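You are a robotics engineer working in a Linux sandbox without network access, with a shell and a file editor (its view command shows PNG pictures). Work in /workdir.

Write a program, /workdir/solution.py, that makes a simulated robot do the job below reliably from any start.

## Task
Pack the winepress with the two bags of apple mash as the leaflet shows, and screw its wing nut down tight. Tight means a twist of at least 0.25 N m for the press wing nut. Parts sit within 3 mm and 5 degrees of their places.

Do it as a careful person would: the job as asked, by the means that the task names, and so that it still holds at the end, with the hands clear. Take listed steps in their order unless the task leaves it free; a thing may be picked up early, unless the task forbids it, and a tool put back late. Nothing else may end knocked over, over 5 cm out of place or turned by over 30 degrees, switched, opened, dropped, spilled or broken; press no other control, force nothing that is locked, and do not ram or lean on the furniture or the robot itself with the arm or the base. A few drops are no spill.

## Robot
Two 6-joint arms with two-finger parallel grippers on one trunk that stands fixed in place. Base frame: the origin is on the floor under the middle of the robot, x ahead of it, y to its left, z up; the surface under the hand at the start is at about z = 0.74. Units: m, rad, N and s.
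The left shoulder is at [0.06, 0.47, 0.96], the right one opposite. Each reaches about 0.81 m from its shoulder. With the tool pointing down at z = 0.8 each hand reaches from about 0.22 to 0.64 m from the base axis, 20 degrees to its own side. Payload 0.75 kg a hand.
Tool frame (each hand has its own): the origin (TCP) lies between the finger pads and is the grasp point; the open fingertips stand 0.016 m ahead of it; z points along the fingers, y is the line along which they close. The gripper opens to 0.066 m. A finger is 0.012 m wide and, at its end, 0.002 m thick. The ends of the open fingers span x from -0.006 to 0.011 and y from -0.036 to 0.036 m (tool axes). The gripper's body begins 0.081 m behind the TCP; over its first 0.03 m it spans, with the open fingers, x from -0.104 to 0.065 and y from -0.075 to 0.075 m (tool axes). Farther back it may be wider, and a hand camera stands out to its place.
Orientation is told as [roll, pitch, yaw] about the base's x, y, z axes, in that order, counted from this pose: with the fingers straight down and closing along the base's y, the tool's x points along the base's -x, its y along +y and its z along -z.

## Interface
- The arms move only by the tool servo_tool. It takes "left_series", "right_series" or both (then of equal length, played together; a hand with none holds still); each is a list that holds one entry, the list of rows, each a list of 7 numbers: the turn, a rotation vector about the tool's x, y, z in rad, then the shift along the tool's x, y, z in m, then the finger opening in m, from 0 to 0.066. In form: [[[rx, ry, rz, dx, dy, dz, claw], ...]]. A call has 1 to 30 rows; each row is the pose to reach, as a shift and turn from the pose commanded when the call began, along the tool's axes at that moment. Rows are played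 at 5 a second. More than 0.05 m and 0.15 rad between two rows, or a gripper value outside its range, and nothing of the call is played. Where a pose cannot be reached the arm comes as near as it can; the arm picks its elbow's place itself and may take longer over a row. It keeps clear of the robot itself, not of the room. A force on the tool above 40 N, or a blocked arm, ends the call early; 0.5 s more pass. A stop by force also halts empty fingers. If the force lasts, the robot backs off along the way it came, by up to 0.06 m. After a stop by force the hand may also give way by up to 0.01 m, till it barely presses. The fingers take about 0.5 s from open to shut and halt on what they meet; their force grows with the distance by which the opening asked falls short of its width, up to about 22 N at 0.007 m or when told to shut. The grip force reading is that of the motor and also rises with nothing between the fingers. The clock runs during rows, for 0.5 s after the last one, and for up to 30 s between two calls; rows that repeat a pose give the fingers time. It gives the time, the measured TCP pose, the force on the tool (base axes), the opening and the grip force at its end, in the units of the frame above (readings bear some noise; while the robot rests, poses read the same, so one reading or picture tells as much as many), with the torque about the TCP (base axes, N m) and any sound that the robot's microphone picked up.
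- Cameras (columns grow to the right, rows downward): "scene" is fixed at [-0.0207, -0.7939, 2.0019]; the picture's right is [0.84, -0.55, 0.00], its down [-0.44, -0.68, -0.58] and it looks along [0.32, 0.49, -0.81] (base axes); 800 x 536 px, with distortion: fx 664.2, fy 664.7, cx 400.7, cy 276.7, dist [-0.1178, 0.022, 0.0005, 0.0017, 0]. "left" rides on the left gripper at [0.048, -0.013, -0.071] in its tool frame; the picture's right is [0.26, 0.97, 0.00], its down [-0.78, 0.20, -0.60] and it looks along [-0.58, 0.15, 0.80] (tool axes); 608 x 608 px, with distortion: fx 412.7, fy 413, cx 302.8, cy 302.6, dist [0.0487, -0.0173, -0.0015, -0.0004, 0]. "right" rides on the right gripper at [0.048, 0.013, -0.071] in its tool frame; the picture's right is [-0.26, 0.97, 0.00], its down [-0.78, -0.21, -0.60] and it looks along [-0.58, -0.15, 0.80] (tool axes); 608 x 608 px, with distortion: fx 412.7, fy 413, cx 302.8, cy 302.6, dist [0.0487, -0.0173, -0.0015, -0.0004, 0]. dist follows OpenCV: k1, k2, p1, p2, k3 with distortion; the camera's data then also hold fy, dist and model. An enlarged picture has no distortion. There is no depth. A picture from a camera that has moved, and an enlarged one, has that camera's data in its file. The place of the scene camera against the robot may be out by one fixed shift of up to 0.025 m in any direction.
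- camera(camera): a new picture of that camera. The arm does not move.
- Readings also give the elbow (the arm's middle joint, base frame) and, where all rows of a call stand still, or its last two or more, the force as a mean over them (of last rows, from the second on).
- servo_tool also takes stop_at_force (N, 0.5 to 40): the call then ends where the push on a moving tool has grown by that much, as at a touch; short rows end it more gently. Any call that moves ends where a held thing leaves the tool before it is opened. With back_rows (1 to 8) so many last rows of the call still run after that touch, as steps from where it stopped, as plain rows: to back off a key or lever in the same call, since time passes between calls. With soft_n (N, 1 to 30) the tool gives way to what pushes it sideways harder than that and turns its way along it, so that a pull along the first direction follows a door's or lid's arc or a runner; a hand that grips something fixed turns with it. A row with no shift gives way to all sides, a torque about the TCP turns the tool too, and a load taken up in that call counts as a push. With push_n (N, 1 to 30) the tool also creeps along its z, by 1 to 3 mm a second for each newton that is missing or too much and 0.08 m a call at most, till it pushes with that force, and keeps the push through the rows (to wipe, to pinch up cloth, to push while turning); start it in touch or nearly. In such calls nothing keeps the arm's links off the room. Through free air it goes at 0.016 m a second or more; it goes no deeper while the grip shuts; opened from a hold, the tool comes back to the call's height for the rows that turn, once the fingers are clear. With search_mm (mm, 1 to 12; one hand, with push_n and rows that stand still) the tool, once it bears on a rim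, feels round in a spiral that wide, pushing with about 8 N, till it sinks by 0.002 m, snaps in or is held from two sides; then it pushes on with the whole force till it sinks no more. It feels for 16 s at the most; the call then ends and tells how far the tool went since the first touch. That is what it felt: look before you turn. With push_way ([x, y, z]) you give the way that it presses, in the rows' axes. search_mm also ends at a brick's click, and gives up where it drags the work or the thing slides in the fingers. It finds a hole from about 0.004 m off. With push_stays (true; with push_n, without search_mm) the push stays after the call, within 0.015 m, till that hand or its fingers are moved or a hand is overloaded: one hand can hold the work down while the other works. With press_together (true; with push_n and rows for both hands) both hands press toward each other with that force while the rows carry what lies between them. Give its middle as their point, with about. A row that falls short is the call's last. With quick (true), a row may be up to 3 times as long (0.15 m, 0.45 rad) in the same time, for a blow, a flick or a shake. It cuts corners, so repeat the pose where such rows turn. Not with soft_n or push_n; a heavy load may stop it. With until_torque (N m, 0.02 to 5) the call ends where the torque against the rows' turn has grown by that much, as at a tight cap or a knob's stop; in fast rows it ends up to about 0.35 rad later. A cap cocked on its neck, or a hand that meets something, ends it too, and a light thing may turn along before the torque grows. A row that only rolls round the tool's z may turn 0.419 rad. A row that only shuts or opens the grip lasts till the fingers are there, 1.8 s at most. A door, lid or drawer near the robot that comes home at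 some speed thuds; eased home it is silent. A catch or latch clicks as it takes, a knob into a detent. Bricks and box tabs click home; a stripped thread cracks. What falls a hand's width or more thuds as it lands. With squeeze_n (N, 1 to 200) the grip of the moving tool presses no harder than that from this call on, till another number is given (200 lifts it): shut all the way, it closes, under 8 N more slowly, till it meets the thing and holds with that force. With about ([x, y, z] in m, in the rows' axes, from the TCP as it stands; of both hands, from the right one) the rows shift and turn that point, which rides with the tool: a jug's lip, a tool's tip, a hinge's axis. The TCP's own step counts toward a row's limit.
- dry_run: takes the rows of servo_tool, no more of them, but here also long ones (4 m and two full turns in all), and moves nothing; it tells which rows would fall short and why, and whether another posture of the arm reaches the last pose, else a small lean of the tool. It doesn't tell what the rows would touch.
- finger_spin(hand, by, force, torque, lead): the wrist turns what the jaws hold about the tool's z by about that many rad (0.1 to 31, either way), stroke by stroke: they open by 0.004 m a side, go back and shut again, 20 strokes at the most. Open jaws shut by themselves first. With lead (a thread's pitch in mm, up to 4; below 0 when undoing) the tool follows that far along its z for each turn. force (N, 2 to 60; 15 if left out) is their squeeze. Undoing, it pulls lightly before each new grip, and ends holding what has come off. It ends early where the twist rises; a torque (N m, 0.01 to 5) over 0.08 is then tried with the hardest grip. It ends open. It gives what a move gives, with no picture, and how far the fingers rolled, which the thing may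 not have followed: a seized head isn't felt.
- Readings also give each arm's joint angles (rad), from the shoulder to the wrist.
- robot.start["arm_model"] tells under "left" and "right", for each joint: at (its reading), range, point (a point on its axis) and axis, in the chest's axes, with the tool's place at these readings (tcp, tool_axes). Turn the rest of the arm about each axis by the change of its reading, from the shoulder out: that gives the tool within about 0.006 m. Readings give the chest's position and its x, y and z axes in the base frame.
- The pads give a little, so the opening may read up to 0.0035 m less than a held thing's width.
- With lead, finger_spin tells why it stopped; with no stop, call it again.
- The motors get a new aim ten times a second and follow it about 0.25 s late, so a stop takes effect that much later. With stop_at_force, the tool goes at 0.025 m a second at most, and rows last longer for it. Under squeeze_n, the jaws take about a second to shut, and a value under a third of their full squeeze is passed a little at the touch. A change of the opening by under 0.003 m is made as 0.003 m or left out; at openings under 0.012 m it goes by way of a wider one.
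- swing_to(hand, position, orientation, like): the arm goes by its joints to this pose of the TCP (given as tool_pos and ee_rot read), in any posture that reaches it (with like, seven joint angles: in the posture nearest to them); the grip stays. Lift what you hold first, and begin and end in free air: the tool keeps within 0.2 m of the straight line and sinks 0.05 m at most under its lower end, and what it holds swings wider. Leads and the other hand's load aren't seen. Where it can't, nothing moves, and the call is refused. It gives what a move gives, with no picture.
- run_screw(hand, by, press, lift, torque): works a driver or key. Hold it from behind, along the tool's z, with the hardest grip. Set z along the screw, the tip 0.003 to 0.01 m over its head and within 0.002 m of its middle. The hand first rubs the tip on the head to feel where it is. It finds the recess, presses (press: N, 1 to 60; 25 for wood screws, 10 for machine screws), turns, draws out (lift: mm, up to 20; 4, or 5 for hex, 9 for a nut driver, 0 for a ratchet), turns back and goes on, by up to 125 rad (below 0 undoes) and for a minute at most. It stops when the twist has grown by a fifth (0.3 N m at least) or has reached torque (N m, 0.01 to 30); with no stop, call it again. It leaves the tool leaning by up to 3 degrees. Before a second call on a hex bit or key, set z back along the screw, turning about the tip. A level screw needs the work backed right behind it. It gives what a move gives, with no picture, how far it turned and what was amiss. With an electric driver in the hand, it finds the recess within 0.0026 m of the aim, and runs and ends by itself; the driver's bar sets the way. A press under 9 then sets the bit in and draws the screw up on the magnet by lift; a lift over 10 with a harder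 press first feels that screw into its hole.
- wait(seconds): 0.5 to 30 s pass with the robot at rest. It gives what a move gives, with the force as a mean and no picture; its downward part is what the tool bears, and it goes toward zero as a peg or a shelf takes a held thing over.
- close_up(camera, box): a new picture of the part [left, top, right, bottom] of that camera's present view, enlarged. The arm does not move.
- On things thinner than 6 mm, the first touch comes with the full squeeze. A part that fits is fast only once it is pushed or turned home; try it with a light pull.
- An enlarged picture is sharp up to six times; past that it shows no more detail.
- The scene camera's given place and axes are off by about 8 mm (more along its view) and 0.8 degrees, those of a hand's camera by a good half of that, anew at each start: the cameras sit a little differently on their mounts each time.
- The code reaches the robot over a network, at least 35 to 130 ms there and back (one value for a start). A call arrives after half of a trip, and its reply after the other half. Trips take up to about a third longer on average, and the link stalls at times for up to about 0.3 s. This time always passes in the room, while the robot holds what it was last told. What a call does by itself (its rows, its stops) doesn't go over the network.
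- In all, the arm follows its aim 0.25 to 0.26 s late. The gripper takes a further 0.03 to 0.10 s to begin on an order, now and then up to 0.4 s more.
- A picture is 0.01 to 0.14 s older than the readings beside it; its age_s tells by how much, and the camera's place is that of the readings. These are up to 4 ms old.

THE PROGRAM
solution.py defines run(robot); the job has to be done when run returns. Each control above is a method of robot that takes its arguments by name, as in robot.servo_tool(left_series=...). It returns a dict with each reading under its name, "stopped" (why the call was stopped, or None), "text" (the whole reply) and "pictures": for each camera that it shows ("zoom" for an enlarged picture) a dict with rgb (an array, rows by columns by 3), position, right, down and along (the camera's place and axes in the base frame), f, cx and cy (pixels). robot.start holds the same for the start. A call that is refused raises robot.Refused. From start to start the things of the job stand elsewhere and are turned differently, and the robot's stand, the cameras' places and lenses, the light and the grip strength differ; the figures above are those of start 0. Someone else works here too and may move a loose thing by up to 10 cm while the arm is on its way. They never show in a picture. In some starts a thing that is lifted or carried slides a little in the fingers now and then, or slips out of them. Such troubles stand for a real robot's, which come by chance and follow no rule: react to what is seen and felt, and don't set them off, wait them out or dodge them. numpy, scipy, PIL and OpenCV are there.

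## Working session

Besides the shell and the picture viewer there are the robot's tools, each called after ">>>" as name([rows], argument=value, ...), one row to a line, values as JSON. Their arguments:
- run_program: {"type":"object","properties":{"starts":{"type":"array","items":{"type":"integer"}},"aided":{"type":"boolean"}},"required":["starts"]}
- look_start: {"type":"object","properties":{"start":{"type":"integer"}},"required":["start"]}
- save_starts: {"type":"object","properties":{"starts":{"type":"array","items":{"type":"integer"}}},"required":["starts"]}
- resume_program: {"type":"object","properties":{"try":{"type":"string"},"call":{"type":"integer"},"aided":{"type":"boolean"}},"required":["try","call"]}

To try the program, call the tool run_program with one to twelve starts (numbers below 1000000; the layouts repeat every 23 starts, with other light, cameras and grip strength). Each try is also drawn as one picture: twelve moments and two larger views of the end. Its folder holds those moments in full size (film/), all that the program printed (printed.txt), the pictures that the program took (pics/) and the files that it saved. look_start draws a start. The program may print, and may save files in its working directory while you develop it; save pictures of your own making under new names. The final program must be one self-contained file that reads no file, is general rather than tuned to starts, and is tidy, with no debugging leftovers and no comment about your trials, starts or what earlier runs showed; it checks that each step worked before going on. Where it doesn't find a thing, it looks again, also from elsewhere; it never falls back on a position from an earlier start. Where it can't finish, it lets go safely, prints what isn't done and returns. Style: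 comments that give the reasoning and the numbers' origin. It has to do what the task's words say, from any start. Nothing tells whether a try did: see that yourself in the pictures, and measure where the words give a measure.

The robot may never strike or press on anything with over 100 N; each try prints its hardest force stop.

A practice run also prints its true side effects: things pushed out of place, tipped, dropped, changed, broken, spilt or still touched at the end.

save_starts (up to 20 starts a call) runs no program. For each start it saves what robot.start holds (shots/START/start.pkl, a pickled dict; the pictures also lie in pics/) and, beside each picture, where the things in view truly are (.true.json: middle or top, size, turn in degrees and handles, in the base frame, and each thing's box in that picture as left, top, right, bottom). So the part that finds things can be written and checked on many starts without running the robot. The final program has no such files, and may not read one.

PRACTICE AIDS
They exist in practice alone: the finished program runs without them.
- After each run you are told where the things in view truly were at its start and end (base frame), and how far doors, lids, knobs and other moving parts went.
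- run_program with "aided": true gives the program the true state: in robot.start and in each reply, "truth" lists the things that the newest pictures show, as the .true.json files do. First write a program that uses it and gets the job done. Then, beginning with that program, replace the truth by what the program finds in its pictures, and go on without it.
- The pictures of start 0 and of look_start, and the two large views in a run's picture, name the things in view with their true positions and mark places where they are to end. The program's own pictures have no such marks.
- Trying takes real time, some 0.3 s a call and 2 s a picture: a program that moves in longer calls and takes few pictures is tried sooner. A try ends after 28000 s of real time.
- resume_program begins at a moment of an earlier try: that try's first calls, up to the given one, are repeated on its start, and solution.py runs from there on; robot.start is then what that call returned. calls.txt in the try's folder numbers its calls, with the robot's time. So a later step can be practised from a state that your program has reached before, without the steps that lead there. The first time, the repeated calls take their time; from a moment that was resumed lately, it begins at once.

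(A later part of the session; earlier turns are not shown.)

```bash
cd /workdir && cat src/80_job.py
```

```text
# ---------------------------------------------------------------- the job

def squared_up(lay, grasp):
    """How a part that lay so between the open fingers lies once they have shut on the site of this
    grasp: centred between the pads and turned flat against them."""
    site, across = apply(lay @ grasp, PAD), lay[:3, :3] @ unit(grasp[:3, 1] * (1, 1, 0))
    return pose(site * (1, 0, 1), turn(np.cross(across, (0, 1, 0)))) @ pose(-site) @ lay


def lined_up(thing, target):
    """The pose of a part once it is slid and turned to stand over a target; height and tilt stay."""
    now, then = (flat(*apply(at, thing.shape.middle * (1, 1, 0))[:2], 0, yaw_of(at)) for at in (thing.pose, target))
    return then @ inv(now) @ thing.pose


class Packer:
    """Brings the parts to their places, one at a time."""

    def __init__(self, bench):
        self.bench, self.twist = bench, None
        self.planner = self.errand = None
        self.detours = 0                # moves that led to no place since the last one that did
        self.tries = self.most = 0      # tries since the most parts so far were in their places

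    # -- one part

    def grasp(self, arm, thing, k):
        """Close in on a part, looking at it three times, and shut the fingers. Returns how it lies in the hand."""
        bench, kind = self.bench, thing.kind
        grasp, width = kind.grasps[k], kind.widths[k]

        def look():
            return bench.view_of_press(arm, thing) if thing.place else bench.look(arm, thing.middle)

        roomy = reach_gap(bench.room(arm, [thing], alone=False), kind, thing.pose, grasp, width + ROOMY) > 4 * MM
        arm.opening = min(width + (ROOMY if roomy else NARROW + 2 * MM), WIDE_OPEN)
        bench.travel(arm, arm.joints(backed(thing.pose @ grasp, LOOK)))
        views = []
        for ahead, across in ((32 * MM, 7), (0, 3)):
            views.append(look())
            bench.locate(thing, views, across)
            arm.slide_to(backed(thing.pose @ grasp, ahead), within=1.2 * MM)
        bench.locate(thing, views + [look()], 2)
        if norm(step_of(inv(thing.pose @ grasp) @ arm.tool())[:3]) > 1.5 * MM:
            arm.slide_to(thing.pose @ grasp, within=1.2 * MM)
        arm.set_fingers(0)
        if not -8 * MM < arm.width - width < 3 * MM or arm.width < EMPTY:
            raise Trouble(f"the fingers closed to {arm.width / MM:.0f} mm on the {kind.name}")
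        lay = squared_up(inv(arm.tool()) @ thing.pose, grasp)
        # Which way up a fallen block lies, 22 or 24 mm wide, the fingers tell better than pictures.
        if kind is BLOCKS and kind.true[k] and (arm.width > 21.9 * MM) != (width > 23 * MM):
            lay = lay @ pose(BLOCK.middle, about(0, np.pi / 2)) @ pose(-BLOCK.middle)
        return lay

    def hold(self, arm, thing, lay):
        arm.load, arm.grip, arm.gripped, arm.grip_seen = thing, lay, lay, 0.85
        self.errand, thing.place = thing.place, None

    def check_load(self, arm):
        if not self.bench.see_load(arm, self.bench.look(arm, arm.tool()[:3, 3])):
            raise Trouble(f"the {arm.load.kind.name} does not lie in the hand as it should")

    def take(self, arm, k, thing):
        self.bench.park(self.bench.other(arm))
        self.hold(arm, thing, self.grasp(arm, thing, k))
        arm.slide_to(shifted(arm.tool(arm.goal), lift_of(thing.kind) * UP), 0.2, within=6 * MM)
        self.check_load(arm)

    def hand_over(self, giver, at, k):
        bench, taker = self.bench, self.bench.other(giver)
        bench.travel(giver, giver.joints(at @ inv(giver.grip)))
        self.check_load(giver)
        lay = self.grasp(taker, giver.load, k)
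        self.hold(taker, self.let_go(giver, NARROW), lay)
        giver.slide_to(backed(giver.tool(giver.goal), LOOK), 0.25)
        self.check_load(taker)
        bench.park(giver)

    def guide(self, arm, target, within):
        """Bring the held part to a pose, correcting once by what the hand's camera sees there."""
        for _ in range(2):
            arm.slide_to(target @ inv(arm.grip), 0.2, within=0.7 * within)
            self.bench.see_load(arm, self.bench.view_of_press(arm))
            if offset(arm.load.shape, arm.load.pose, lined_up(arm.load, target)) < within:
                return

    def press_home(self, arm, target):
        """Lower the held part onto its seat. Where it is held up, circle with a light push till it sinks."""
        for radius in (0, 2 * MM, 3 * MM, 4 * MM):
            high = arm.load.pose[2, 3] - target[2, 3]
            if radius:
                angles = np.linspace(0, 4 * np.pi, 17)[1:]
                circle = np.c_[np.cos(angles), np.sin(angles), np.zeros(16)] * radius * np.sin(angles / 4)[:, None]
                tools = np.array([shifted(target @ inv(arm.grip), shift + max(high - 4 * MM, -MM) * UP) for shift in circle])
                arm.follow(arm.joints(tools), 0.04, free=False)
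                high = (arm.tool() @ arm.grip)[2, 3] - target[2, 3]
            for _ in range(8):
                arm.slide_to(shifted(target, max(high - 5 * MM, -MM) * UP) @ inv(arm.grip), 0.15, free=False)
                before, high = high, (arm.tool() @ arm.grip)[2, 3] - target[2, 3]
                if before < 4 * MM or before - high < 2 * MM:
                    break
            self.bench.see_load(arm, self.bench.view_of_press(arm))
            if arm.load.pose[2, 3] - target[2, 3] < 4.5 * MM:
                return
        raise Trouble(f"the {arm.load.kind.name} does not go home")

    def centre(self, arm, target):
        """Pressing home leaves a part a millimetre or two off. Ease it a hair off its seat and correct that."""
        load, height = arm.load, arm.load.pose[2, 3] + 1.5 * MM
        for _ in range(4):
            wanted = lined_up(load, target)
            if offset(load.shape, load.pose, wanted) < 0.9 * MM:
                return
            arm.slide_to(shifted(wanted, (height - wanted[2, 3]) * UP) @ inv(arm.grip), 0.15, within=0.7 * MM)
            self.bench.see_load(arm, self.bench.view_of_press(arm))

    def let_go(self, arm, spare):
        thing, arm.load = arm.load, None
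        thing.expect(arm.tool() @ arm.grip)
        arm.set_fingers(arm.width + 2 * MM + spare)
        return thing

    def start_thread(self, arm, place, turned_by):
        """Give the nut up to a quarter turn. If the arm is stopped in that, the nut is on its thread all the same."""
        for twist in np.arange(1, 7) * 15 * DEG:
            tool = place.target(turned_by - twist, 0, -3 * MM) @ inv(arm.grip)
            if arm.line(tool) is None or arm.line(backed(tool, LOOK), tool) is None:
                return
            try:
                arm.slide_to(tool, free=False)
            except Trouble:
                return arm.anchor()

    def put(self, arm, place, turned_by):
        bench, kind, way = self.bench, place.kind, place.kind.way
        if self.errand is place:                # it was only lifted off its seat, to be put in anew
            way = [(0, lift_of(kind)), way[-1]]
        else:
            bench.travel(arm, arm.joints(place.target(turned_by, *way[0]) @ inv(arm.grip)))
        bench.see_load(arm, bench.view_of_press(arm))
        for number, (out, up) in enumerate(way):
            self.guide(arm, place.target(turned_by, out, up), 1.2 * MM if number else 2.5 * MM)
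        self.press_home(arm, place.target(turned_by))
        if kind is NUTS:
            self.start_thread(arm, place, turned_by)
        else:
            self.centre(arm, place.target(turned_by))
        self.leave(arm, place)
        self.detours = 0

    def set_straight(self, arm, k, thing):
        """Slide a part that rests a little off its place."""
        bench, place = self.bench, thing.place
        bench.park(bench.other(arm))
        self.hold(arm, thing, self.grasp(arm, thing, k))
        bench.see_load(arm, bench.view_of_press(arm))
        self.centre(arm, place.target(place.nearest_turn(thing.pose)))
        self.leave(arm, place)

    def leave(self, arm, place):
        thing, views = self.let_go(arm, NARROW), []
        thing.place, thing.resting, thing.checked = place, False, False
        thing.times_put += 1
        for back in (30 * MM, 40 * MM):
            arm.slide_to(backed(arm.tool(arm.goal), back), 0.25)
            views.append(self.bench.view_of_press(arm, thing))
        if not self.bench.inspect(thing, views):
            raise Trouble(f"the {thing.kind.name} is not seen in its place")

    def set_down(self, arm, attitudes):
        """Set the load down on the table in the first of these attitudes that can be done, if any."""
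        bench = self.bench
        at = next((at for at in (self.planner.stopover(arm, attitude) for attitude in attitudes) if at is not None), None)
        if at is None:
            return False
        bench.travel(arm, arm.joints(shifted(at, LIFT * UP) @ inv(arm.grip)))
        bench.see_load(arm, bench.look(arm, at[:3, 3]))
        arm.slide_to(shifted(at, 3 * MM * UP) @ inv(arm.grip), 0.2, within=2 * MM)
        arm.slide_to(shifted(at, -2 * MM * UP) @ inv(arm.grip), 0.15, free=False)
        thing = self.let_go(arm, ROOMY - 2 * MM)
        thing.expect(at)
        arm.slide_to(backed(arm.tool(arm.goal), LOOK))
        if thing.upright:
            bench.locate(thing, [bench.look(arm, thing.middle)], 4)
        else:
            bench.lose(thing)                   # it may have settled any way
        return True

    def deliver(self, arm):
        """Put the load in its place. If this hand can't, set it down for a better grasp or pass it on."""
        for _ in range(3):
            offer = self.planner.place(arm)
            if offer:
                return self.put(arm, *offer)
            self.detours += 1
            if self.set_down(arm, arm.load.kind.rests):
                return None
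            offer = self.planner.meeting(arm)
            if offer is None:
                break
            self.hand_over(arm, *offer)
            arm = self.bench.other(arm)
        raise Trouble(f"the {arm.load.kind.name} can't be brought to its place as it is held")

    def bring_one(self, places):
        bench, kind = self.bench, places[0].kind
        if bench.mishaps or any(map(bench.missing, KINDS)) or not bench.undisturbed():
            bench.survey()
            places = self.open_places(places)
        things = [t for t in bench.things if t.kind is kind and t.place in (None, *places)]
        if places and not things:
            raise Trouble(f"no {kind.name} is in sight")
        if places:
            self.planner = Planner(bench, things, places)
            offer = self.planner.pick(patient=self.detours > 0)
            if offer is None:
                raise Trouble(f"no grasp reaches a {kind.name}")
            arm, _, thing = offer
            if thing.place and thing.resting and thing.place.miss(thing.pose) < 2:
                self.set_straight(*offer)
            else:
                self.take(*offer)
                self.deliver(arm)

    # -- after a mishap

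    def draw_back(self, arm):
        """Get an empty hand clear of whatever it may be near, and park it."""
        if abs(arm.goal - arm.parked).max() > 0.1:
            if arm.width > EMPTY:
                arm.set_fingers(max(arm.opening, arm.width + NARROW))
            back = arm.line(backed(arm.tool(), 50 * MM))
            if back is not None:
                arm.follow(back[1:], 0.3)
            self.bench.park(arm)

    def unload(self, arm):
        """Lift the load clear and set it down: as it should rest or, failing that, as it hangs."""
        raised = arm.line(shifted(arm.tool(), lift_of(arm.load.kind) * UP))
        if raised is not None:
            arm.follow(raised[1:], 0.2)
        self.bench.see_load(arm, self.bench.look(arm, arm.tool()[:3, 3]))
        if not self.set_down(arm, [*arm.load.kind.rests, arm.load.pose[:3, :3]]):
            raise Trouble(f"there is no free spot for the {arm.load.kind.name}")

    def free_hands(self):
        bench = self.bench
        for arm in bench.arms:
            if not arm.anchored:
                bench.mishaps.append(arm.tool()[:3, 3])
                arm.anchor()
            if arm.load:
                arm.set_fingers(0)
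                if arm.width < EMPTY:
                    bench.lose(self.let_go(arm, 0))
        for arm in sorted(bench.arms, key=lambda arm: arm.load is not None):
            if arm.load:
                self.unload(arm)
            self.draw_back(arm)

    def recover(self):
        self.free_hands()
        self.bench.survey()

    def persist(self, action, done):
        """Repeat an action till it is done, putting things in order after each mishap."""
        shaken = False
        while shaken or not done():
            placed = sum(thing.place is not None for thing in self.bench.things)
            self.tries, self.most = (0, placed) if placed > self.most else (self.tries + 1, self.most)
            if self.tries > 24:
                raise Trouble("it did not work out after many tries")
            try:
                self.recover() if shaken else action()
                shaken = False
            except Trouble as trouble:
                print(f"Trying again: {trouble}.")
                shaken = True

    # -- the whole job

    def open_places(self, places):
        """Those that lack their part. One that sits off by more than the pictures' own error
        leaves of the tolerance is set straight; the more often it has been, the more is let pass."""
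        return [p for p in places if not any(t.place is p and t.resting and p.miss(t.pose) < 0.45 + 0.1 * t.times_put
                                             for t in self.bench.things)]

    def screw_down(self):
        self.twist = Crank(self.bench, next(t for t in self.bench.things if t.kind is NUTS)).screw_down()

    def next_places(self):
        """The open places of the first step that has any. Once a later part is in, an earlier one
        is only seen to again if it is missing, or a pin, which stays within reach."""
        steps, things = self.bench.steps, self.bench.things
        for index, places in enumerate(steps):
            covered = places[0].kind is not PINS and any(t.place in later for t in things for later in steps[index + 1:])
            places = [p for p in self.open_places(places) if not (covered and any(t.place is p for t in things))]
            if places:
                return places
        return []

    def next_move(self):
        """Bring a part; but when a step seems finished, first check it."""
        places = self.next_places()
        step = next(step for step in self.bench.steps if places[0] in step)
        if any(t.place and not t.checked and t.place not in step for t in self.bench.things):
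            self.bench.check_press()
        else:
            self.bring_one(places)

    def pack(self):
        self.persist(self.next_move, lambda: not self.next_places())
        self.persist(self.screw_down, lambda: self.twist)

    def stand_back(self):
        for _ in range(3):
            try:
                return self.free_hands()
            except Trouble as trouble:
                print(f"Could not draw back: {trouble}.")

    def report(self):
        for places in self.bench.steps[:-1]:
            for place in places:
                if not any(t.place is place and t.resting and place.miss(t.pose) < 1 for t in self.bench.things):
                    print(f"Not done: a {place.kind.name} is not in its place.")
        print(f"The wing nut is tight, at about {self.twist:.2f} N m." if self.twist else "Not done: the wing nut is not tight.")


def run(robot):
    bench, packer = Bench(robot), None
    try:
        bench.set_up()
        packer = Packer(bench)
        packer.pack()
    except Trouble as trouble:
        print(f"Stopping: {trouble}.")
    if packer:
        packer.stand_back()
        packer.report()
    else:
        print("Not done: nothing has been packed.")
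```

```bash
cd /workdir && cat src/70_bench.py
```

```text
# ---------------------------------------------------------------- knowing where everything is

def spread_of(across, up, tilt, yaw):
    return np.array([across * MM, across * MM, up * MM, tilt * DEG, tilt * DEG, yaw * DEG])


def as_hiders(bodies):
    return [Body(body.shape, body.pose) for body in bodies]


def loosen(views, spot):
    """Let a fit correct these hand cameras by what the arm's model may be out, a hand's length away."""
    for view in views:
        view.camera.expect(view.camera.guess, spread_of(1.5, 1.5, 0.3, 0.3), pose(spot))


class Bench:
    """The work top as the program knows it. The press, where the scene camera first sees it, fixes
    the frame; each arm is then calibrated against the press."""

    def __init__(self, robot):
        self.robot, self.arms = robot, [Arm(robot, name) for name in ("left", "right")]
        self.scene = Node(stated_pose(robot.start["pictures"]["scene"]))
        self.fixtures, self.things, self.chance = [], [], np.random.default_rng(0)
        self.mishaps = []               # spots at which something was lost sight of

    def other(self, arm):
        return self.arms[arm is self.arms[0]]

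    def bodies(self, without=()):
        return self.fixtures + [thing for thing in self.things if thing not in without]

    def room(self, arm, without=(), alone=True):
        return Room(arm, self.bodies([*without, arm.load]) + ([] if alone else self.other(arm).bodies()), self.area)

    # -- moving about

    def travel(self, arm, goal, berth=WIDE):
        arm.fix = np.eye(4)
        for q in self.room(arm, alone=False).route(goal, berth):
            arm.follow([q], 0.35 if arm.load else 0.8)

    def park(self, arm):
        if abs(arm.goal - arm.parked).max() > 0.1:
            self.travel(arm, arm.parked)

    def viewpoints(self, arm, spot, distances, berth):
        """Clear postures in which the hand's camera sees a spot, above the fingers in its picture."""
        count, chance = 1500, self.chance
        away = unit(chance.normal(0, 0.6, (count, 3)) + UP + unit(arm.base[:3, 3] - spot) * 0.6)
        right = unit(np.cross(away, chance.normal(size=(count, 3))))
        cameras = pose(spot + away * chance.uniform(*distances, (count, 1)),
                       np.stack([right, np.cross(right, away), -away], -1) @ about(0, -14 * DEG))
        tools = cameras @ inv(arm.mount)
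        q = arm.joints(tools)[(strain(arm, [tools, tools]) < 0.5) & (tools[:, 2, 2] < -0.4)][:120]
        return q[self.room(arm, alone=False).clearance(q, arm.opening, fine=False, far=berth + MM) > berth] if len(q) else q

    # -- pictures

    def overview(self, sharp=False):
        """The scene camera's view; a sharp one is pieced together from four enlarged quarters."""
        whole = self.robot.camera(camera="scene")["pictures"]["scene"]
        height, width = whole["rgb"].shape[:2]
        boxes = [[int(v) for v in (x * width, y * height, (x + 0.51) * width, (y + 0.51) * height)]
                 for x in (0, 0.49) for y in (0, 0.49)] if sharp else []
        view = stitched(whole, [self.robot.close_up(camera="scene", box=box)["pictures"]["zoom"] for box in boxes], self.scene)
        view.blockers = [body for arm in self.arms for body in arm.bodies()]
        view.gain = view.focal * MM / (self.scene.pose[2, 3] - TABLE) * 0.8
        return view

    def look(self, arm, spot):
        """The hand camera's view, from where the arm's model puts it."""
        view = View(self.robot.camera(camera=arm.name)["pictures"][arm.name], Node(arm.tool() @ arm.mount))
        view.riders, view.blockers = arm.fingers(inv(arm.mount)), self.other(arm).bodies()
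        view.gain = view.focal * MM / max(norm(spot - view.camera.pose[:3, 3]), 0.09)
        return view

    def refit(self, views, spot, across, thing=None, within=0.16):
        """Fit the loose parts near a spot to the hand's views. The arm's own error is taken up by
        the parts, so that they are right as seen from this hand."""
        near = [t for t in self.things if t is thing or not t.place and norm(t.middle - spot) < within]
        for t in near:
            t.expect(t.pose, spread_of(across, 1.3, 0.5, across) if t.upright and not self.held(t) else spread_of(*[across] * 4))
        every = fit(views, self.bodies(), (2 * across, across, 2))
        for t in near:
            count, share = support(every, t)
            t.expect(t.pose if count > 25 and share > 0.55 else t.guess)
        return every

    def locate(self, thing, views, across):
        count, share = support(self.refit(views, thing.middle, across, thing), thing)
        if count < 25 or share < 0.55:
            self.lose(thing)
            raise Trouble(f"the {thing.kind.name} is not where it was")

    def view_of_press(self, arm, doubtful=None):
        """The hand's view, its camera corrected against the press. The arm's model is good to about
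        0.6 mm at the fingertips. The parts in the press may have been nudged, so they are fitted too."""
        arm.fix = np.eye(4)
        view = self.look(arm, arm.tool()[:3, 3])
        view.camera.expect(view.camera.pose, spread_of(0.7, 0.7, 0.25, 0.25), pose(apply(arm.tool(), PAD)))
        seated = [t for t in self.things if t.place and t.resting and t is not doubtful]
        for t in seated:
            t.expect(t.pose, spread_of(1.2, 0.05, 0.05, 1))
        others = [Body(t.shape, arm.tool() @ arm.grip if t is arm.load else t.pose) for t in self.things if t not in seated]
        every = fit([view], self.fixtures + seated + others, (5, 2))
        for t in seated:
            count, share = support(every, t)
            t.expect(t.pose if count > 60 and share > 0.7 else t.guess)
        arm.fix = view.camera.pose @ inv(view.camera.guess)
        view.camera.expect(view.camera.pose)
        return view

    def see_load(self, arm, view):
        """Find how the held part lies in the hand. The pads fix it across the closing line, but it
        may slide along them and pivot. One picture tells its distance poorly, so it is expected
        where it was gripped, until it has plainly moved from there."""
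        tool, load = arm.tool(), arm.load
        hiders = as_hiders(self.bodies([load]))

        def tried(start, slack, reaches):
            body = Body(load.shape, tool @ arm.gripped, rough=load.rough)
            body.expect(body.pose, np.array([slack * MM, 0.5 * MM, slack * MM, DEG, 1.5 * slack * DEG, 2 * DEG]), tool @ pose(PAD))
            body.pose = tool @ start
            count, share = support(fit([view], [body] + hiders, reaches), body)
            return share * min(count / 20, 1), inv(tool) @ body.pose

        share, grip = tried(arm.grip, 1.5, (4, 1.5))
        if share < arm.grip_seen - 0.1 or offset(load.shape, grip, arm.gripped) > 3 * MM:
            pivots = [pose(PAD) @ pose(rot=about(1, angle * DEG)) @ pose(-PAD) @ arm.grip for angle in (0, 10, -10)]
            other = max((tried(start, 5, (10, 5, 1.5)) for start in pivots), key=lambda result: result[0])
            if other[0] > max(share - 0.03, 0.5):
                share, grip = other
                arm.gripped = grip
        if share > 0.5:
            arm.grip, arm.grip_seen = grip, share
        load.expect(tool @ arm.grip)
        return share > 0.5

    def inspect(self, thing, views):
        """Fit a part that has been put in: once level on its seat, which gives the sharper answer,
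        and once free. It rests on its seat unless the free fit matches clearly better."""
        seated = flat(*thing.middle[:2], thing.place.frame[2, 3], yaw_of(thing.pose)) @ pose(-thing.shape.middle * (1, 1, 0))
        results = []
        for at, spread, bonus in ((seated, spread_of(3, 0.1, 0.1, 3), 0.1), (thing.pose, spread_of(3, 3, 3, 3), 0)):
            thing.expect(at, spread)
            results.append((support(fit(views, self.bodies(), (7, 3, 1.5)), thing)[1] + bonus, bonus > 0, thing.pose))
        share, level, at = max(results, key=lambda result: result[0])
        thing.expect(at)
        thing.resting = level
        if share < 0.6:
            self.lose(thing)
        return share >= 0.6

    def undisturbed(self):
        """Whether the scene camera shows no bare table where a loose part should lie."""
        view = self.overview()
        # The scene camera's error moves the outlines by some millimetres, so only table well clear of anything counts.
        green = ndimage.minimum_filter(colour_chances(view.rgb)[..., GREEN], int(12 * view.gain) | 1)
        for thing in (t for t in self.things if not t.place and t.kind is not PINS):
            pixels = view.project(apply(thing.pose, thing.shape.cloud(9 * MM)))
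            pixels = pixels[view.inside(pixels)]
            pixels = pixels[trace([thing] + view.hiders, self.scene.pose[:3, 3], view.rays(pixels))[1] == 0].round().astype(int)
            if len(pixels) > 10 and green[pixels[:, 1], pixels[:, 0]].mean() > 0.55:
                return False
        return True

    # -- when something is not where it was

    def missing(self, kind):
        return kind.count - sum(thing.kind is kind for thing in self.things)

    def held(self, thing):
        return any(arm.load is thing for arm in self.arms)

    def lose(self, thing):
        if self.held(thing):
            return
        self.things.remove(thing)
        self.mishaps.append(thing.middle)
        for pin in [t for t in self.things if thing.kind is HOLDERS and t.kind is PINS and norm(t.middle - thing.middle) < 0.05]:
            self.things.remove(pin)

    def survey(self):
        """Strike out the loose parts that the scene camera no longer shows, then look for all that
        is missing: where it was last seen, where the scene camera hints, and all round the press."""
        for arm in self.arms:
            self.park(arm)
        view, ring = self.overview(sharp=True), [about(2, angle) @ (0.15, 0, 0) for angle in np.arange(6) * 60 * DEG]
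        for thing in [t for t in self.things if not t.place and t.kind is not PINS]:
            trial = Body(thing.shape, thing.pose, spread_of(5, 1, 1, 4), thing.rough)
            count, share = support(fit([view], [trial] + as_hiders(self.bodies([thing])), (8, 4)), trial)
            if count > 12 and share < 0.6:
                self.lose(thing)
        evidence, seen = Evidence(view, self.bodies(), self.area), []
        top = apply(self.press.pose, (0, 0, 0.13))
        hints = [spot for kind in filter(self.missing, KINDS) for spot in evidence.leads(kind.shape)]
        below = [np.r_[spot[:2], TABLE + 0.02] for spot in self.mishaps]
        if any(norm((spot - top)[:2]) < 0.16 and spot[2] > TABLE + 0.06 for spot in self.mishaps):
            self.check_press()
        for spot in hints[:1] + below + hints[1:] + [top, *apply(self.press.pose, ring)]:
            if any(map(self.missing, KINDS)) and all(norm(spot - other) > 0.05 for other in seen):
                self.examine(spot)
                seen.append(spot)
        self.mishaps = []

    def look_round(self, spot, distances):
        """Up to three views of a spot: from above, and from two sides that differ as much as may be."""
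        offers = []
        for arm in self.arms:
            arm.opening = WIDE_OPEN
            options = self.viewpoints(arm, spot, distances, 0.035)
            sides = unit((arm.tool(options) @ arm.mount)[:, :3, 3] - spot)
            steep = sides[:, 2] > min(0.72, np.median(np.r_[sides[:, 2], 0]))
            offers.append((np.sum(sides[:, 2] > 0.72) - 100 * norm(arm.base[:3, 3] - spot), arm, options[steep], sides[steep]))
        _, arm, options, sides = max(offers, key=lambda offer: offer[0])
        self.park(self.other(arm))
        views = []
        for _ in range(min(len(options), 3)):
            used = [unit(view.camera.pose[:3, 3] - spot) for view in views]
            self.travel(arm, options[(np.minimum(norm(sides[:, None] - used).min(1), 0.7) if used else sides[:, 2]).argmax()])
            views.append(self.look(arm, spot))
        return views

    def check_press(self):
        """Measure the parts in the press once more, now from above and with no hand in the way."""
        spot = apply(self.press.pose, (0, 0, 0.13))
        views = self.look_round(spot, (0.19, 0.25))
        self.inspect_all(views, spot)
        for thing in self.things:
            thing.checked = True

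    def inspect_all(self, views, spot):
        seated = [t for t in self.things if t.place]
        for t in seated:
            t.expect(t.pose, spread_of(2, 0.1, 0.1, 2) if t.resting else spread_of(3, 3, 3, 3))
        loosen(views, spot)
        every = fit(views, self.fixtures + seated + as_hiders(t for t in self.things if not t.place), (6, 3, 1.5))
        for view in views:
            view.camera.expect(view.camera.pose)
        plain = [t for t in seated if support(every, t)[0] > (40 if t.kind is PINS else 120)]
        for t in seated:
            t.expect(t.pose if t in plain else t.guess)
        for t in plain:
            self.inspect(t, views)

    def examine(self, spot):
        """Add the missing parts that lie near a spot."""
        views = self.look_round(spot, (0.24, 0.32))
        if views:
            self.refit(views, spot, 5)
            self.add_missing(views, spot)

    def add_missing(self, views, spot):
        for kind in KINDS:
            for _ in range(self.missing(kind)):
                thing = self.make_out(kind, views, spot)
                if thing is None:
                    break
                self.things.append(thing)
                for place in self.vacancies(kind):
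                    if offset(kind.shape, thing.pose, place.target(place.nearest_turn(thing.pose))) < 12 * MM:
                        thing.place = place
                        self.inspect(thing, views)
                        break

    def vacancies(self, kind):
        return [p for places in self.steps for p in places if p.kind is kind and not any(t.place is p for t in self.things)]

    def make_out(self, kind, views, spot):
        """The part of this kind that the views show near a spot, lying in any attitude, or None."""
        shape, hiders = kind.shape, as_hiders(self.bodies())
        evidences = [Evidence(view, hiders, self.area) for view in views]
        usual = [place.target(place.turns[0]) for place in self.vacancies(kind)]
        usual += [t.pose @ hole for t in self.things for hole in HOLES if t.kind is HOLDERS and kind is PINS]
        flips = [pose(shape.middle, about(axis, np.pi)) @ pose(-shape.middle) for axis in range(3)]

        def tried(at):
            thing = Thing(kind, at)
            thing.expect(at, spread_of(6, 6, 8, 8), pose(thing.middle))
            loosen(views, thing.middle)
            count, share = support(fit(views, [thing] + hiders, (9, 4, 2)), thing)
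            points = apply(thing.pose, shape.cloud(shape.radius / 9))[None].astype(np.float32)
            sound = (gaps_to(points[0, :, None], hiders, MM) < -4 * MM).mean() < 0.2
            stray = sum(evidence.cover(shape, points)[0] for evidence in evidences) / (len(views) * shape.radius ** 2)
            for view in views:
                view.camera.expect(view.camera.guess)
            return count * (share - 0.4) * (1 if sound and stray > 0.05 else 0.01), thing, count * (share - 0.6) > 8 and sound and stray > 0.05

        starts = [settled(shape, at) for at in tumbled(shape, evidences, spot, self.chance)]
        starts += [at for at in usual if norm(at[:3, 3] - spot) < 0.2]
        best = max((tried(at) for at in starts), key=lambda result: result[0])
        # The best may still be the wrong way round, or caught on a neighbouring edge.
        jolts = [step(self.chance.normal(0, (0.08 * shape.radius,) * 3 + (0.08, 0.08, 0.2))) for _ in range(10)]
        for change in flips + jolts:
            best = max(best, tried(settled(shape, best[1].pose @ change)), key=lambda result: result[0])
        _, thing, plain = best
        at = thing.pose @ flips[0] if kind.two_faced and thing.pose[2, 2] < 0 else thing.pose
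        middle = apply(at, shape.middle)
        if at[2, 2] > np.cos(5 * DEG) and abs(at[2, 3] - TABLE) < 8 * MM:
            at = pose(middle, about(2, yaw_of(at))) @ pose(-shape.middle)
        thing.expect(at)
        return thing if plain else None

    # -- at the start

    def set_up(self):
        for arm in self.arms:
            arm.anchor()
            arm.follow([arm.parked])
        view = self.overview(sharp=True)
        self.area = table_area(view)
        self.find_fixtures(view)
        self.steps = leaflet_steps(self.press.pose)
        self.find_parts(view)
        views = [view]
        for arm in self.arms:
            self.see_fingers(arm)
            views += self.calibrate(arm)
            self.park(arm)
        # The hands' views also put the loose parts right, and through them the scene camera.
        self.scene.expect(self.scene.pose, spread_of(10, 15, 1, 1.5), self.press.pose)
        for across in (7, 4):
            self.refit(views, self.press.pose[:3, 3], across, within=1.0)
        self.scene.expect(self.scene.pose)
        self.area = table_area(view)

    def find_fixtures(self, view):
        evidence = Evidence(view, [], self.area)
        found = evidence.matches(PRESS, tries=3)
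        if not found or found[0][0] < 0.3:
            raise Trouble("the press is not in sight")
        # Its three feet fit in three ways; the spout and the rib tell which is right.
        options = [Body(PRESS, found[0][1] @ flat(yaw=yaw), spread_of(8, 0.01, 0.01, 8), 0.3 * MM) for yaw in (0, 120 * DEG, -120 * DEG)]
        self.press = max(options, key=lambda body: np.prod(support(fit([view], [body], (12, 6, 4)), body)))
        self.press.expect(self.press.pose)
        evidence.account_for([self.press])
        self.fixtures = [self.press] + [Body(LEAFLET, at) for _, at in evidence.matches(LEAFLET, tries=3)[:1]]

    def find_parts(self, view):
        """The parts that stand upright on the table. The surest go first, and what they account
        for is no longer mistaken for a piece of their neighbours in the second round."""
        for least in (0.45, 0.25):
            evidence, found = Evidence(view, self.bodies(), self.area), []
            hiders = as_hiders(self.bodies())
            for kind in filter(self.missing, KINDS[:-1]):
                shape = FULL_HOLDER if kind is HOLDERS else kind.shape
                for score, at in evidence.matches(shape, kind.period)[:kind.count + 3]:
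                    body = Body(shape, at, spread_of(5, 0.01, 0.01, 6), kind.rough)
                    count, share = support(fit([view], [body] + hiders, (8, 4)), body)
                    found += [(score * share, kind, body.pose)] if count * (share - 0.6) > 3 else []
            for merit, kind, at in sorted(found, key=lambda match: -match[0] * match[1].shape.radius ** 0.5):
                points = apply(at, kind.shape.cloud(9 * MM))[:, None].astype(np.float32)
                if merit > least and self.missing(kind) and (gaps_to(points, self.bodies(), MM) < 0).mean() < 0.1:
                    self.things.append(Thing(kind, at))
        self.things += [Thing(PINS, thing.pose @ hole) for thing in self.things if thing.kind is HOLDERS for hole in HOLES]

    def see_fingers(self, arm):
        """Where the camera sits on the hand, from how it sees the fingertips at two openings."""
        for opening in (0.024, WIDE_OPEN):
            arm.set_fingers(opening)
            view = self.look(arm, arm.tool()[:3, 3])
            tool = arm.tool()
            tips = arm.fingers(tool, FINGER_TIPS, rough=0.3 * MM)
            view.riders, view.blockers = [], arm.fingers(tool, FINGER_ROOTS)
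            results = []
            for depth in (0, 8 * MM, -8 * MM):
                view.camera.expect(tool @ arm.mount @ flat(z=depth), spread_of(7, 7, 0.7, 0.7))
                _, share = support(fit([view], tips, (14, 8, 4, 1.5)), *tips)
                results.append((share, inv(tool) @ view.camera.pose, view.camera.information))
            share, mount, information = max(results, key=lambda result: result[0])
            if share > 0.7:
                arm.sightings.append((None, mount, information))
                arm.calibrate()

    def calibrate(self, arm):
        """Look at the press from postures that differ as much as may be. Until the first looks
        have told otherwise, the hand may be 6 degrees and several centimetres from its readings.
        Returns the views."""
        postures, views = [], []
        for _ in range(14):
            rough = len(postures) < 2
            berth = (0.09, 0.06, 0.04)[min(len(postures), 2)]
            spot = apply(self.press.pose, (0, 0, 0.07))
            options = self.viewpoints(arm, spot, (0.3, 0.45) if rough else (0.22, 0.4), berth)
            novelty = norm((options[:, None] - np.array(postures or [arm.goal])) * (2, 2, 2, 1, 1, 0.3)).min(1)
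            self.travel(arm, options[novelty.argmax() if postures else novelty.argsort()[self.chance.integers(5)]], berth)
            view = self.look(arm, spot)
            view.camera.expect(view.camera.pose, spread_of(*((30, 30, 6, 6) if rough else (10, 10, 2, 2))))
            align(view, self.bodies(), (14 if rough else 5) * DEG, (10 if rough else 3) * DEG)
            count, share = support(fit([view], self.fixtures + as_hiders(self.things), (25, 12, 5, 2)), self.press)
            if count > 100 and share > 0.55:
                arm.sightings.append((arm.q, view.camera.pose, view.camera.information))
                arm.calibrate()
                postures.append(arm.q)
                views.append(view)
            if len(postures) == 7:
                for q, view in zip(postures, views):
                    view.camera.expect(arm.tool(q) @ arm.mount)
                return views
        raise Trouble(f"the {arm.name} hand's camera does not make out the press")
```

```bash
cd /workdir && cat src/55_kinds.py src/25_parts.py
```

```text
# ---------------------------------------------------------------- how each part is held and where it goes

PAD = np.array([3.7, 0, 8]) * MM    # middle of the fingertips' gripping faces, in the tool's axes
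DOWN = np.diag([-1.0, 1.0, -1.0])   # the tool's axes when it points down and closes along y


LEANS = np.r_[0, 10, -10, np.arange(20, 181, 8), -np.arange(20, 180, 8)]
ALONG_X, ALONG_Y, ALONG_Z = about(2, np.pi / 2), np.eye(3), about(0, np.pi / 2)     # ways for the fingers to close


class Kind:
    """A sort of part. `sites` are the places to pinch it: point and width in mm, way of closing
    and a cost; `spare` ones serve only when it has fallen over. At each site the hand may lean
    about the closing line, which clears the spindle and lengthens the reach, and face either way.
    `way` leads into the part's place: (outwards, upwards) in mm. `period` is the turn after which
    it looks alike; one that is `two_faced` also does so upside down. `rests` are the attitudes in
    which it may be set down on the table."""

    def __init__(self, name, shape, count, period, sites=(), spare=(), way=(), rough=0.3 * MM, two_faced=False, rests=(np.eye(3),)):
        self.name, self.shape, self.count, self.period, self.rough = name, shape, count, period, rough
        self.two_faced, self.rests = two_faced, rests
        self.way, rows = np.array(way) * MM, []
        for index, (point, width, axes, cost) in enumerate([*sites, *spare]):
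            # Tipping the closing line as well makes the part turn as it is gripped: a last resort.
            for roll in (0,) if cost else (0, 14, -14, 25, -25, 34, -34):
                for lean in LEANS[abs(LEANS) <= 60] if roll else LEANS:
                    for flip in (0, np.pi):
                        rot = axes @ about(0, roll * DEG) @ about(1, lean * DEG) @ DOWN @ about(2, flip)
                        rows.append((pose((point + abs(roll) / 8 * UP) * MM, rot) @ pose(-PAD), axes[:, 1] * np.cos(flip),
                                     (width + abs(roll) / 4) * MM, cost + (4 + abs(roll) / 5 if roll else 0),
                                     index < len(sites) and abs(lean) <= 60, roll == 0))
        if rows:
            self.grasps, self.normals, self.widths, self.costs, self.usual, self.true = map(np.array, zip(*rows))


def bag_site(along, height):
    back = np.sqrt(53 ** 2 - max(abs(along) - 5, 0) ** 2)
    return ((9 + back) / 2, along, height), back - 9, ALONG_X, abs(along) / 20 + abs(height - 50) / 20


def stave_site(angle, height, cost, thickness=9.9):
    return about(2, angle) @ (57.3 + thickness / 2, 0, height), thickness, about(2, angle) @ ALONG_X, cost


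BAGS = Kind("bag", BAG, 2, 2 * np.pi, [bag_site(y, z) for y in (0, 16, -16, 21, -21) for z in (50, 56)],
            [bag_site(y, z) for y in (0, 21, -21) for z in (14, 34)], [(14, 40), (7, 6), (0, 4)], rough=0.9 * MM, two_faced=True)
# The fingers take a stave's top, where they stay above the bag and the outer one bears on the hoop.
BASKETS = Kind("basket half", BASKET, 2, 2 * np.pi, [stave_site(a, 86, round(abs(a) - 0.19, 1) * 1.5) for a in STAVES[1:-1]],
               [stave_site(a, 8, 1 + abs(a), 7.7) for a in STAVES] + [stave_site(a, z, 2, 7.7) for a in STAVES[::7] for z in (42, 52)],
               [(9, 95), (9, 20), (0, 4)])
PINS = Kind("pin", PIN, 2, np.pi, [((0, 0, 13), 8, ALONG_Y, 0), ((0, 0, 12), 32, ALONG_X, 0.3)],
            [((0, y, 9), 32, ALONG_X, 1) for y in (5, -5)], [(0, 42), (0, 27)], rests=about(0, np.array([90, -90]) * DEG))
BOARDS = Kind("board", BOARD, 2, 2 * np.pi, [((28.3, y, 24.5), 17.7, ALONG_X, abs(y) / 25) for y in (0, 12, -12, 22, -22)],
              [((32, 0, 6), 46, ALONG_X, 1)] + [((x, y, 7), 14, ALONG_Z, 1) for x, y in ((48, 0), (10, 26), (10, -26))],
              [(14, 30), (-1, 18), (-0.5, 4)])
BLOCKS = Kind("block", BLOCK, 4, np.pi, [((x, 0, 14), 24, ALONG_Y, (x / 22) ** 2) for x in (0, 14, -14, 22, -22, 33, -33)],
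              [((x, y, 11), 22, ALONG_Z, 0.5) for x in (22, -22, 32, -32) for y in (2, -2)], [(8, 25), (0, 4)], two_faced=True)
NUTS = Kind("wing nut", NUT, 1, np.pi, [((0, 0, 22), 31.2, about(2, a * DEG), abs(a) / 30) for a in (0, 15, -15, 30, -30)],
            [((x, 0, 22), 10.8, ALONG_Y, 3) for x in (42, -42)], [(0, 28), (0, 11)])
HOLDERS = Kind("pin holder", HOLDER, 1, np.pi)
KINDS = (BASKETS, BAGS, HOLDERS, BOARDS, NUTS, BLOCKS, PINS)      # the bulkiest first


class Thing(Body):
    """A loose part; `place` is the place in the press that it has been put to, if any."""

    def __init__(self, kind, at):
        super().__init__(kind.shape, at, rough=kind.rough)
        self.kind, self.place, self.times_put = kind, None, 0
        self.resting = self.checked = False

    @property
    def middle(self):
        return apply(self.pose, self.shape.middle)

    @property
    def upright(self):
        return self.pose[2, 2] > np.cos(12 * DEG)


class Place:
    """Where a part belongs: a frame whose x points away from the spindle, and the turns about
    its z at which the part is right."""

    def __init__(self, kind, frame, turns=(0,)):
        self.kind, self.frame, self.turns = kind, frame, np.array(turns, float)

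    def target(self, turned_by, out=0.0, up=0.0):
        return self.frame @ flat(out, 0, up, turned_by)

    def nearest_turn(self, at):
        return self.turns[abs(wrap(self.turns - yaw_of(inv(self.frame) @ at))).argmin()]

    def miss(self, at):
        """How far a part at this pose is from the place, as a share of the 3 mm and 5 degrees allowed.
        The nut needs no such check: the spindle centres it."""
        target, middle = self.target(self.nearest_turn(at)), self.kind.shape.middle
        turned_by = norm(turn_of((inv(target) @ at)[:3, :3]))
        return (self.kind is not NUTS) * max(norm(apply(at, middle) - apply(target, middle)) / (3 * MM), turned_by / (5 * DEG))


def leaflet_steps(press):
    """The places, step by step as the leaflet has them. The heights are those of the parts piled
    up: platform 64, bags 68, boards 30, blocks 22; the baskets stand on the tray's floor."""
    def pair(kind, out, height, angle=0.0, turns=(0,)):
        return [Place(kind, press @ flat(yaw=angle + half) @ flat(out * MM, 0, height * MM), turns) for half in (0, np.pi)]

    across = (np.pi / 2, -np.pi / 2)
    return [pair(BAGS, 0, 64), pair(BASKETS, 0, 56), pair(PINS, SOCKET[1], 146, np.pi / 2, across), pair(BOARDS, 0, 132),
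            pair(BLOCKS, 28, 162, np.pi / 2, across), pair(BLOCKS, 28, 184, 0, across),
            [Place(NUTS, press @ flat(z=217 * MM), np.arange(24) * 15 * DEG)]]


# ---------------------------------------------------------------- the things (mm, measured in pictures)

def press_shape():
    """Origin on the table under the spindle, the spout towards -x, the rib along y. Pieces reach
    into one another, because a hollow corner shows only as a soft shadow and makes a poor edge."""
    rib = [[(-1.5, y, 51), (1.5, y, 51), (1.5, y, 67.5), (0, y, 72), (-1.5, y, 67.5)] for y in (-80, 80)]
    pieces = [(RED, lathe([(83.5, 49.5), (88, 56)], 24)), (RED, lathe([(55, 51), (55, 60.5), (52.1, 64)], 40)),
              (RED, rib), (BLACK, lathe([(6.7, 55), (6.7, 226.5), (5, 228.6)], 16))]
    pieces += [(RED, rings) for rings in hoop([(85, 70), (90, 70), (90, 57), (85, 51)], 0, 2 * np.pi, 48)]
    leg = [box(88, 100, -8.1, 8.1, 5.5, 0)[0], box(51, 74, -8.1, 8.1, 49.5, 0)[0]]
    for angle in (0, 120 * DEG, -120 * DEG):
        pieces += [(RED, turned(rings, (0, 0, angle))) for rings in (box(84.8, 121.3, -12.4, 12.4, 0, 5.5), leg)]
    return Shape(pieces + [(RED, box(-108, -89, -5.5, 5.5, 47, 54.5)), (RED, box(-115.5, -107, -5.5, 5.5, 37.5, 48.5))])


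def bag_shape():
    """As for all half-round parts: origin under the middle of the arc, which bulges along x."""
    levels = ((46.5, 12.8, 0), (51.5, 11, 6.2), (52.2, 9.9, 59.6), (50, 11.5, 65.5), (44, 13.9, 68.3))
    return Shape([(CLOTH, [[(x, 0.98 * y, z) for x, y in segment(r, cut, 15)] for r, cut, z in levels])])


def basket_shape():
    pieces = [(WOOD, turned(box(57.4, 65, -9.1, 9.1, 0, 89.6), (0, 0, a))) for a in STAVES]
    for low, high in ((15.8, 30), (72, 86)):
        band = [(65.9, low), (67.5, low), (67.5, high), (65.9, high)]
        pieces += [(RED, rings) for rings in hoop(band, -85.8 * DEG, 85.8 * DEG, 16)]
    return Shape(pieces + [(RED, lathe([(6.85, 70), (6.85, 90)], 16, SOCKET[0], side * SOCKET[1])) for side in (1, -1)])


def board_shape():
    wing = [(2, 8.7)] + arc(55.1, 9.1 * DEG, 87.9 * DEG, 9)
    outlines = wing, [(x, -y) for x, y in wing], [(9, 8.7), (9, -8.7)] + arc(55.1, -9.1 * DEG, 9.1 * DEG, 3)
    return Shape([(BROWN, prism(outline, 0, 13.3)) for outline in outlines]
                 + [(BROWN, box(19.6, 37.2, -38.9, 38.9, 13.3, 29.3))])


def pin_shape():
    """Origin under the head, which is wide along x; the two prongs hang below."""
    head = [(-15.8, 0), (15.8, 0), (15.8, 16.7), (12, 19.9), (-12, 19.9), (-15.8, 16.7)]
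    return Shape([(BLACK, [[(x, y, z) for x, z in head] for y in (-3.7, 3.7)])]
                 + [(BLACK, lathe([(2.2, -24), (2.2, 0)], 12, side * SOCKET[0], 0)) for side in (1, -1)])


def nut_shape():
    """Origin under the flange, the wings along x."""
    pieces = [lathe([(34.1, 0), (34.1, 3.8), (15.5, 7.1)], 32), lathe([(15.5, 7.1), (15.5, 33.6)], 24)]
    for profile in ([(5.4, 10), (5.4, 47)], [(5.4, 46), (7.9, 51.4), (8, 57), (4, 61)]):
        pieces += [turned(lathe(profile, 12), (0, side * np.pi / 2, 0)) + (0, 0, 24.9) for side in (1, -1)]
    return Shape([(BLACK, rings) for rings in pieces])


def finger_pieces(side, fat=0.0):
    """In the tool's axes, with the gripping face at y = 0, and fatter all round if asked."""
    levels = ((-1.3, 8.7, 0, 1.7, 14), (-15.3, 16.3, 3.9, 19.5, -25), (-25, 22, 6, 24, -52))
    rings = np.array([box(x0 - fat, x1 + fat, y0 - fat, y1 + fat, z + fat, 0)[0]
                      for x0, x1, y0, y1, z in levels]) * (1, side, 1)
    return [(BLACK, rings[:2]), (BLACK, rings[1:]), (BLACK, np.array(box(-25, 31, 6, 24, -74, -42)) * (1, side, 1))]


def palm_shape(side):
    """Rail, motor, the housing behind the hand and the hand camera on its stalk."""
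    boxes = ((-21, 21, -75, 75, -100, -74), (-39, 22, -30, 30, -165, -86), (-114, -39, -26, 26, -142, -96),
             (21, 65, -13 * side - 13, -13 * side + 13, -96, -73))
    return Shape([(BLACK, box(*b)) for b in boxes])


@lru_cache
def limb_shape(length):
    return Shape([(BLACK, lathe([(42, -25), (42, length / MM + 25)], 8))])


STAVES = np.linspace(-75, 75, 8) * DEG
SOCKET = (10.8, 75.5)
PRESS, BAG, BASKET, BOARD, PIN, NUT = (press_shape(), bag_shape(), basket_shape(), board_shape(),
                                       pin_shape(), nut_shape())
BLOCK = Shape([(WOOD, box(-42.3, 42.3, -11.9, 11.9, 0.3, 21.5))])        # 85 x 24 x 22, less its rounded edges
HOLDER = Shape([(WOOD, box(-50, 50, -26, 26, 0, 30))])
FULL_HOLDER = Shape([(WOOD, box(-50, 50, -26, 26, 0, 30))] + [(BLACK, box(x - 4, x + 4, -16, 16, 30, 50)) for x in (26, -26)])
HOLES = [flat(x * MM, 0, 30 * MM, np.pi / 2) for x in (26, -26)]      # where the pins stand in their holder
FINGERS, FAT_FINGERS = ({side: Shape(finger_pieces(side, fat)) for side in (1, -1)} for fat in (0.0, 1.2))
FINGER_TIPS, FINGER_ROOTS = ({side: Shape(finger_pieces(side)[part]) for side in (1, -1)} for part in (slice(1), slice(1, 3)))
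# An A3 sheet that leans back by 30 degrees, in strips so that its slope shows in the height map.
LEAFLET = Shape([(PAPER, [box(x, 151, -210, 210, z, z)[0] for x, z in ((0.577 * low, low), (0.577 * low + 25, low + 43))])
                 for low in range(0, 257, 43)])
```

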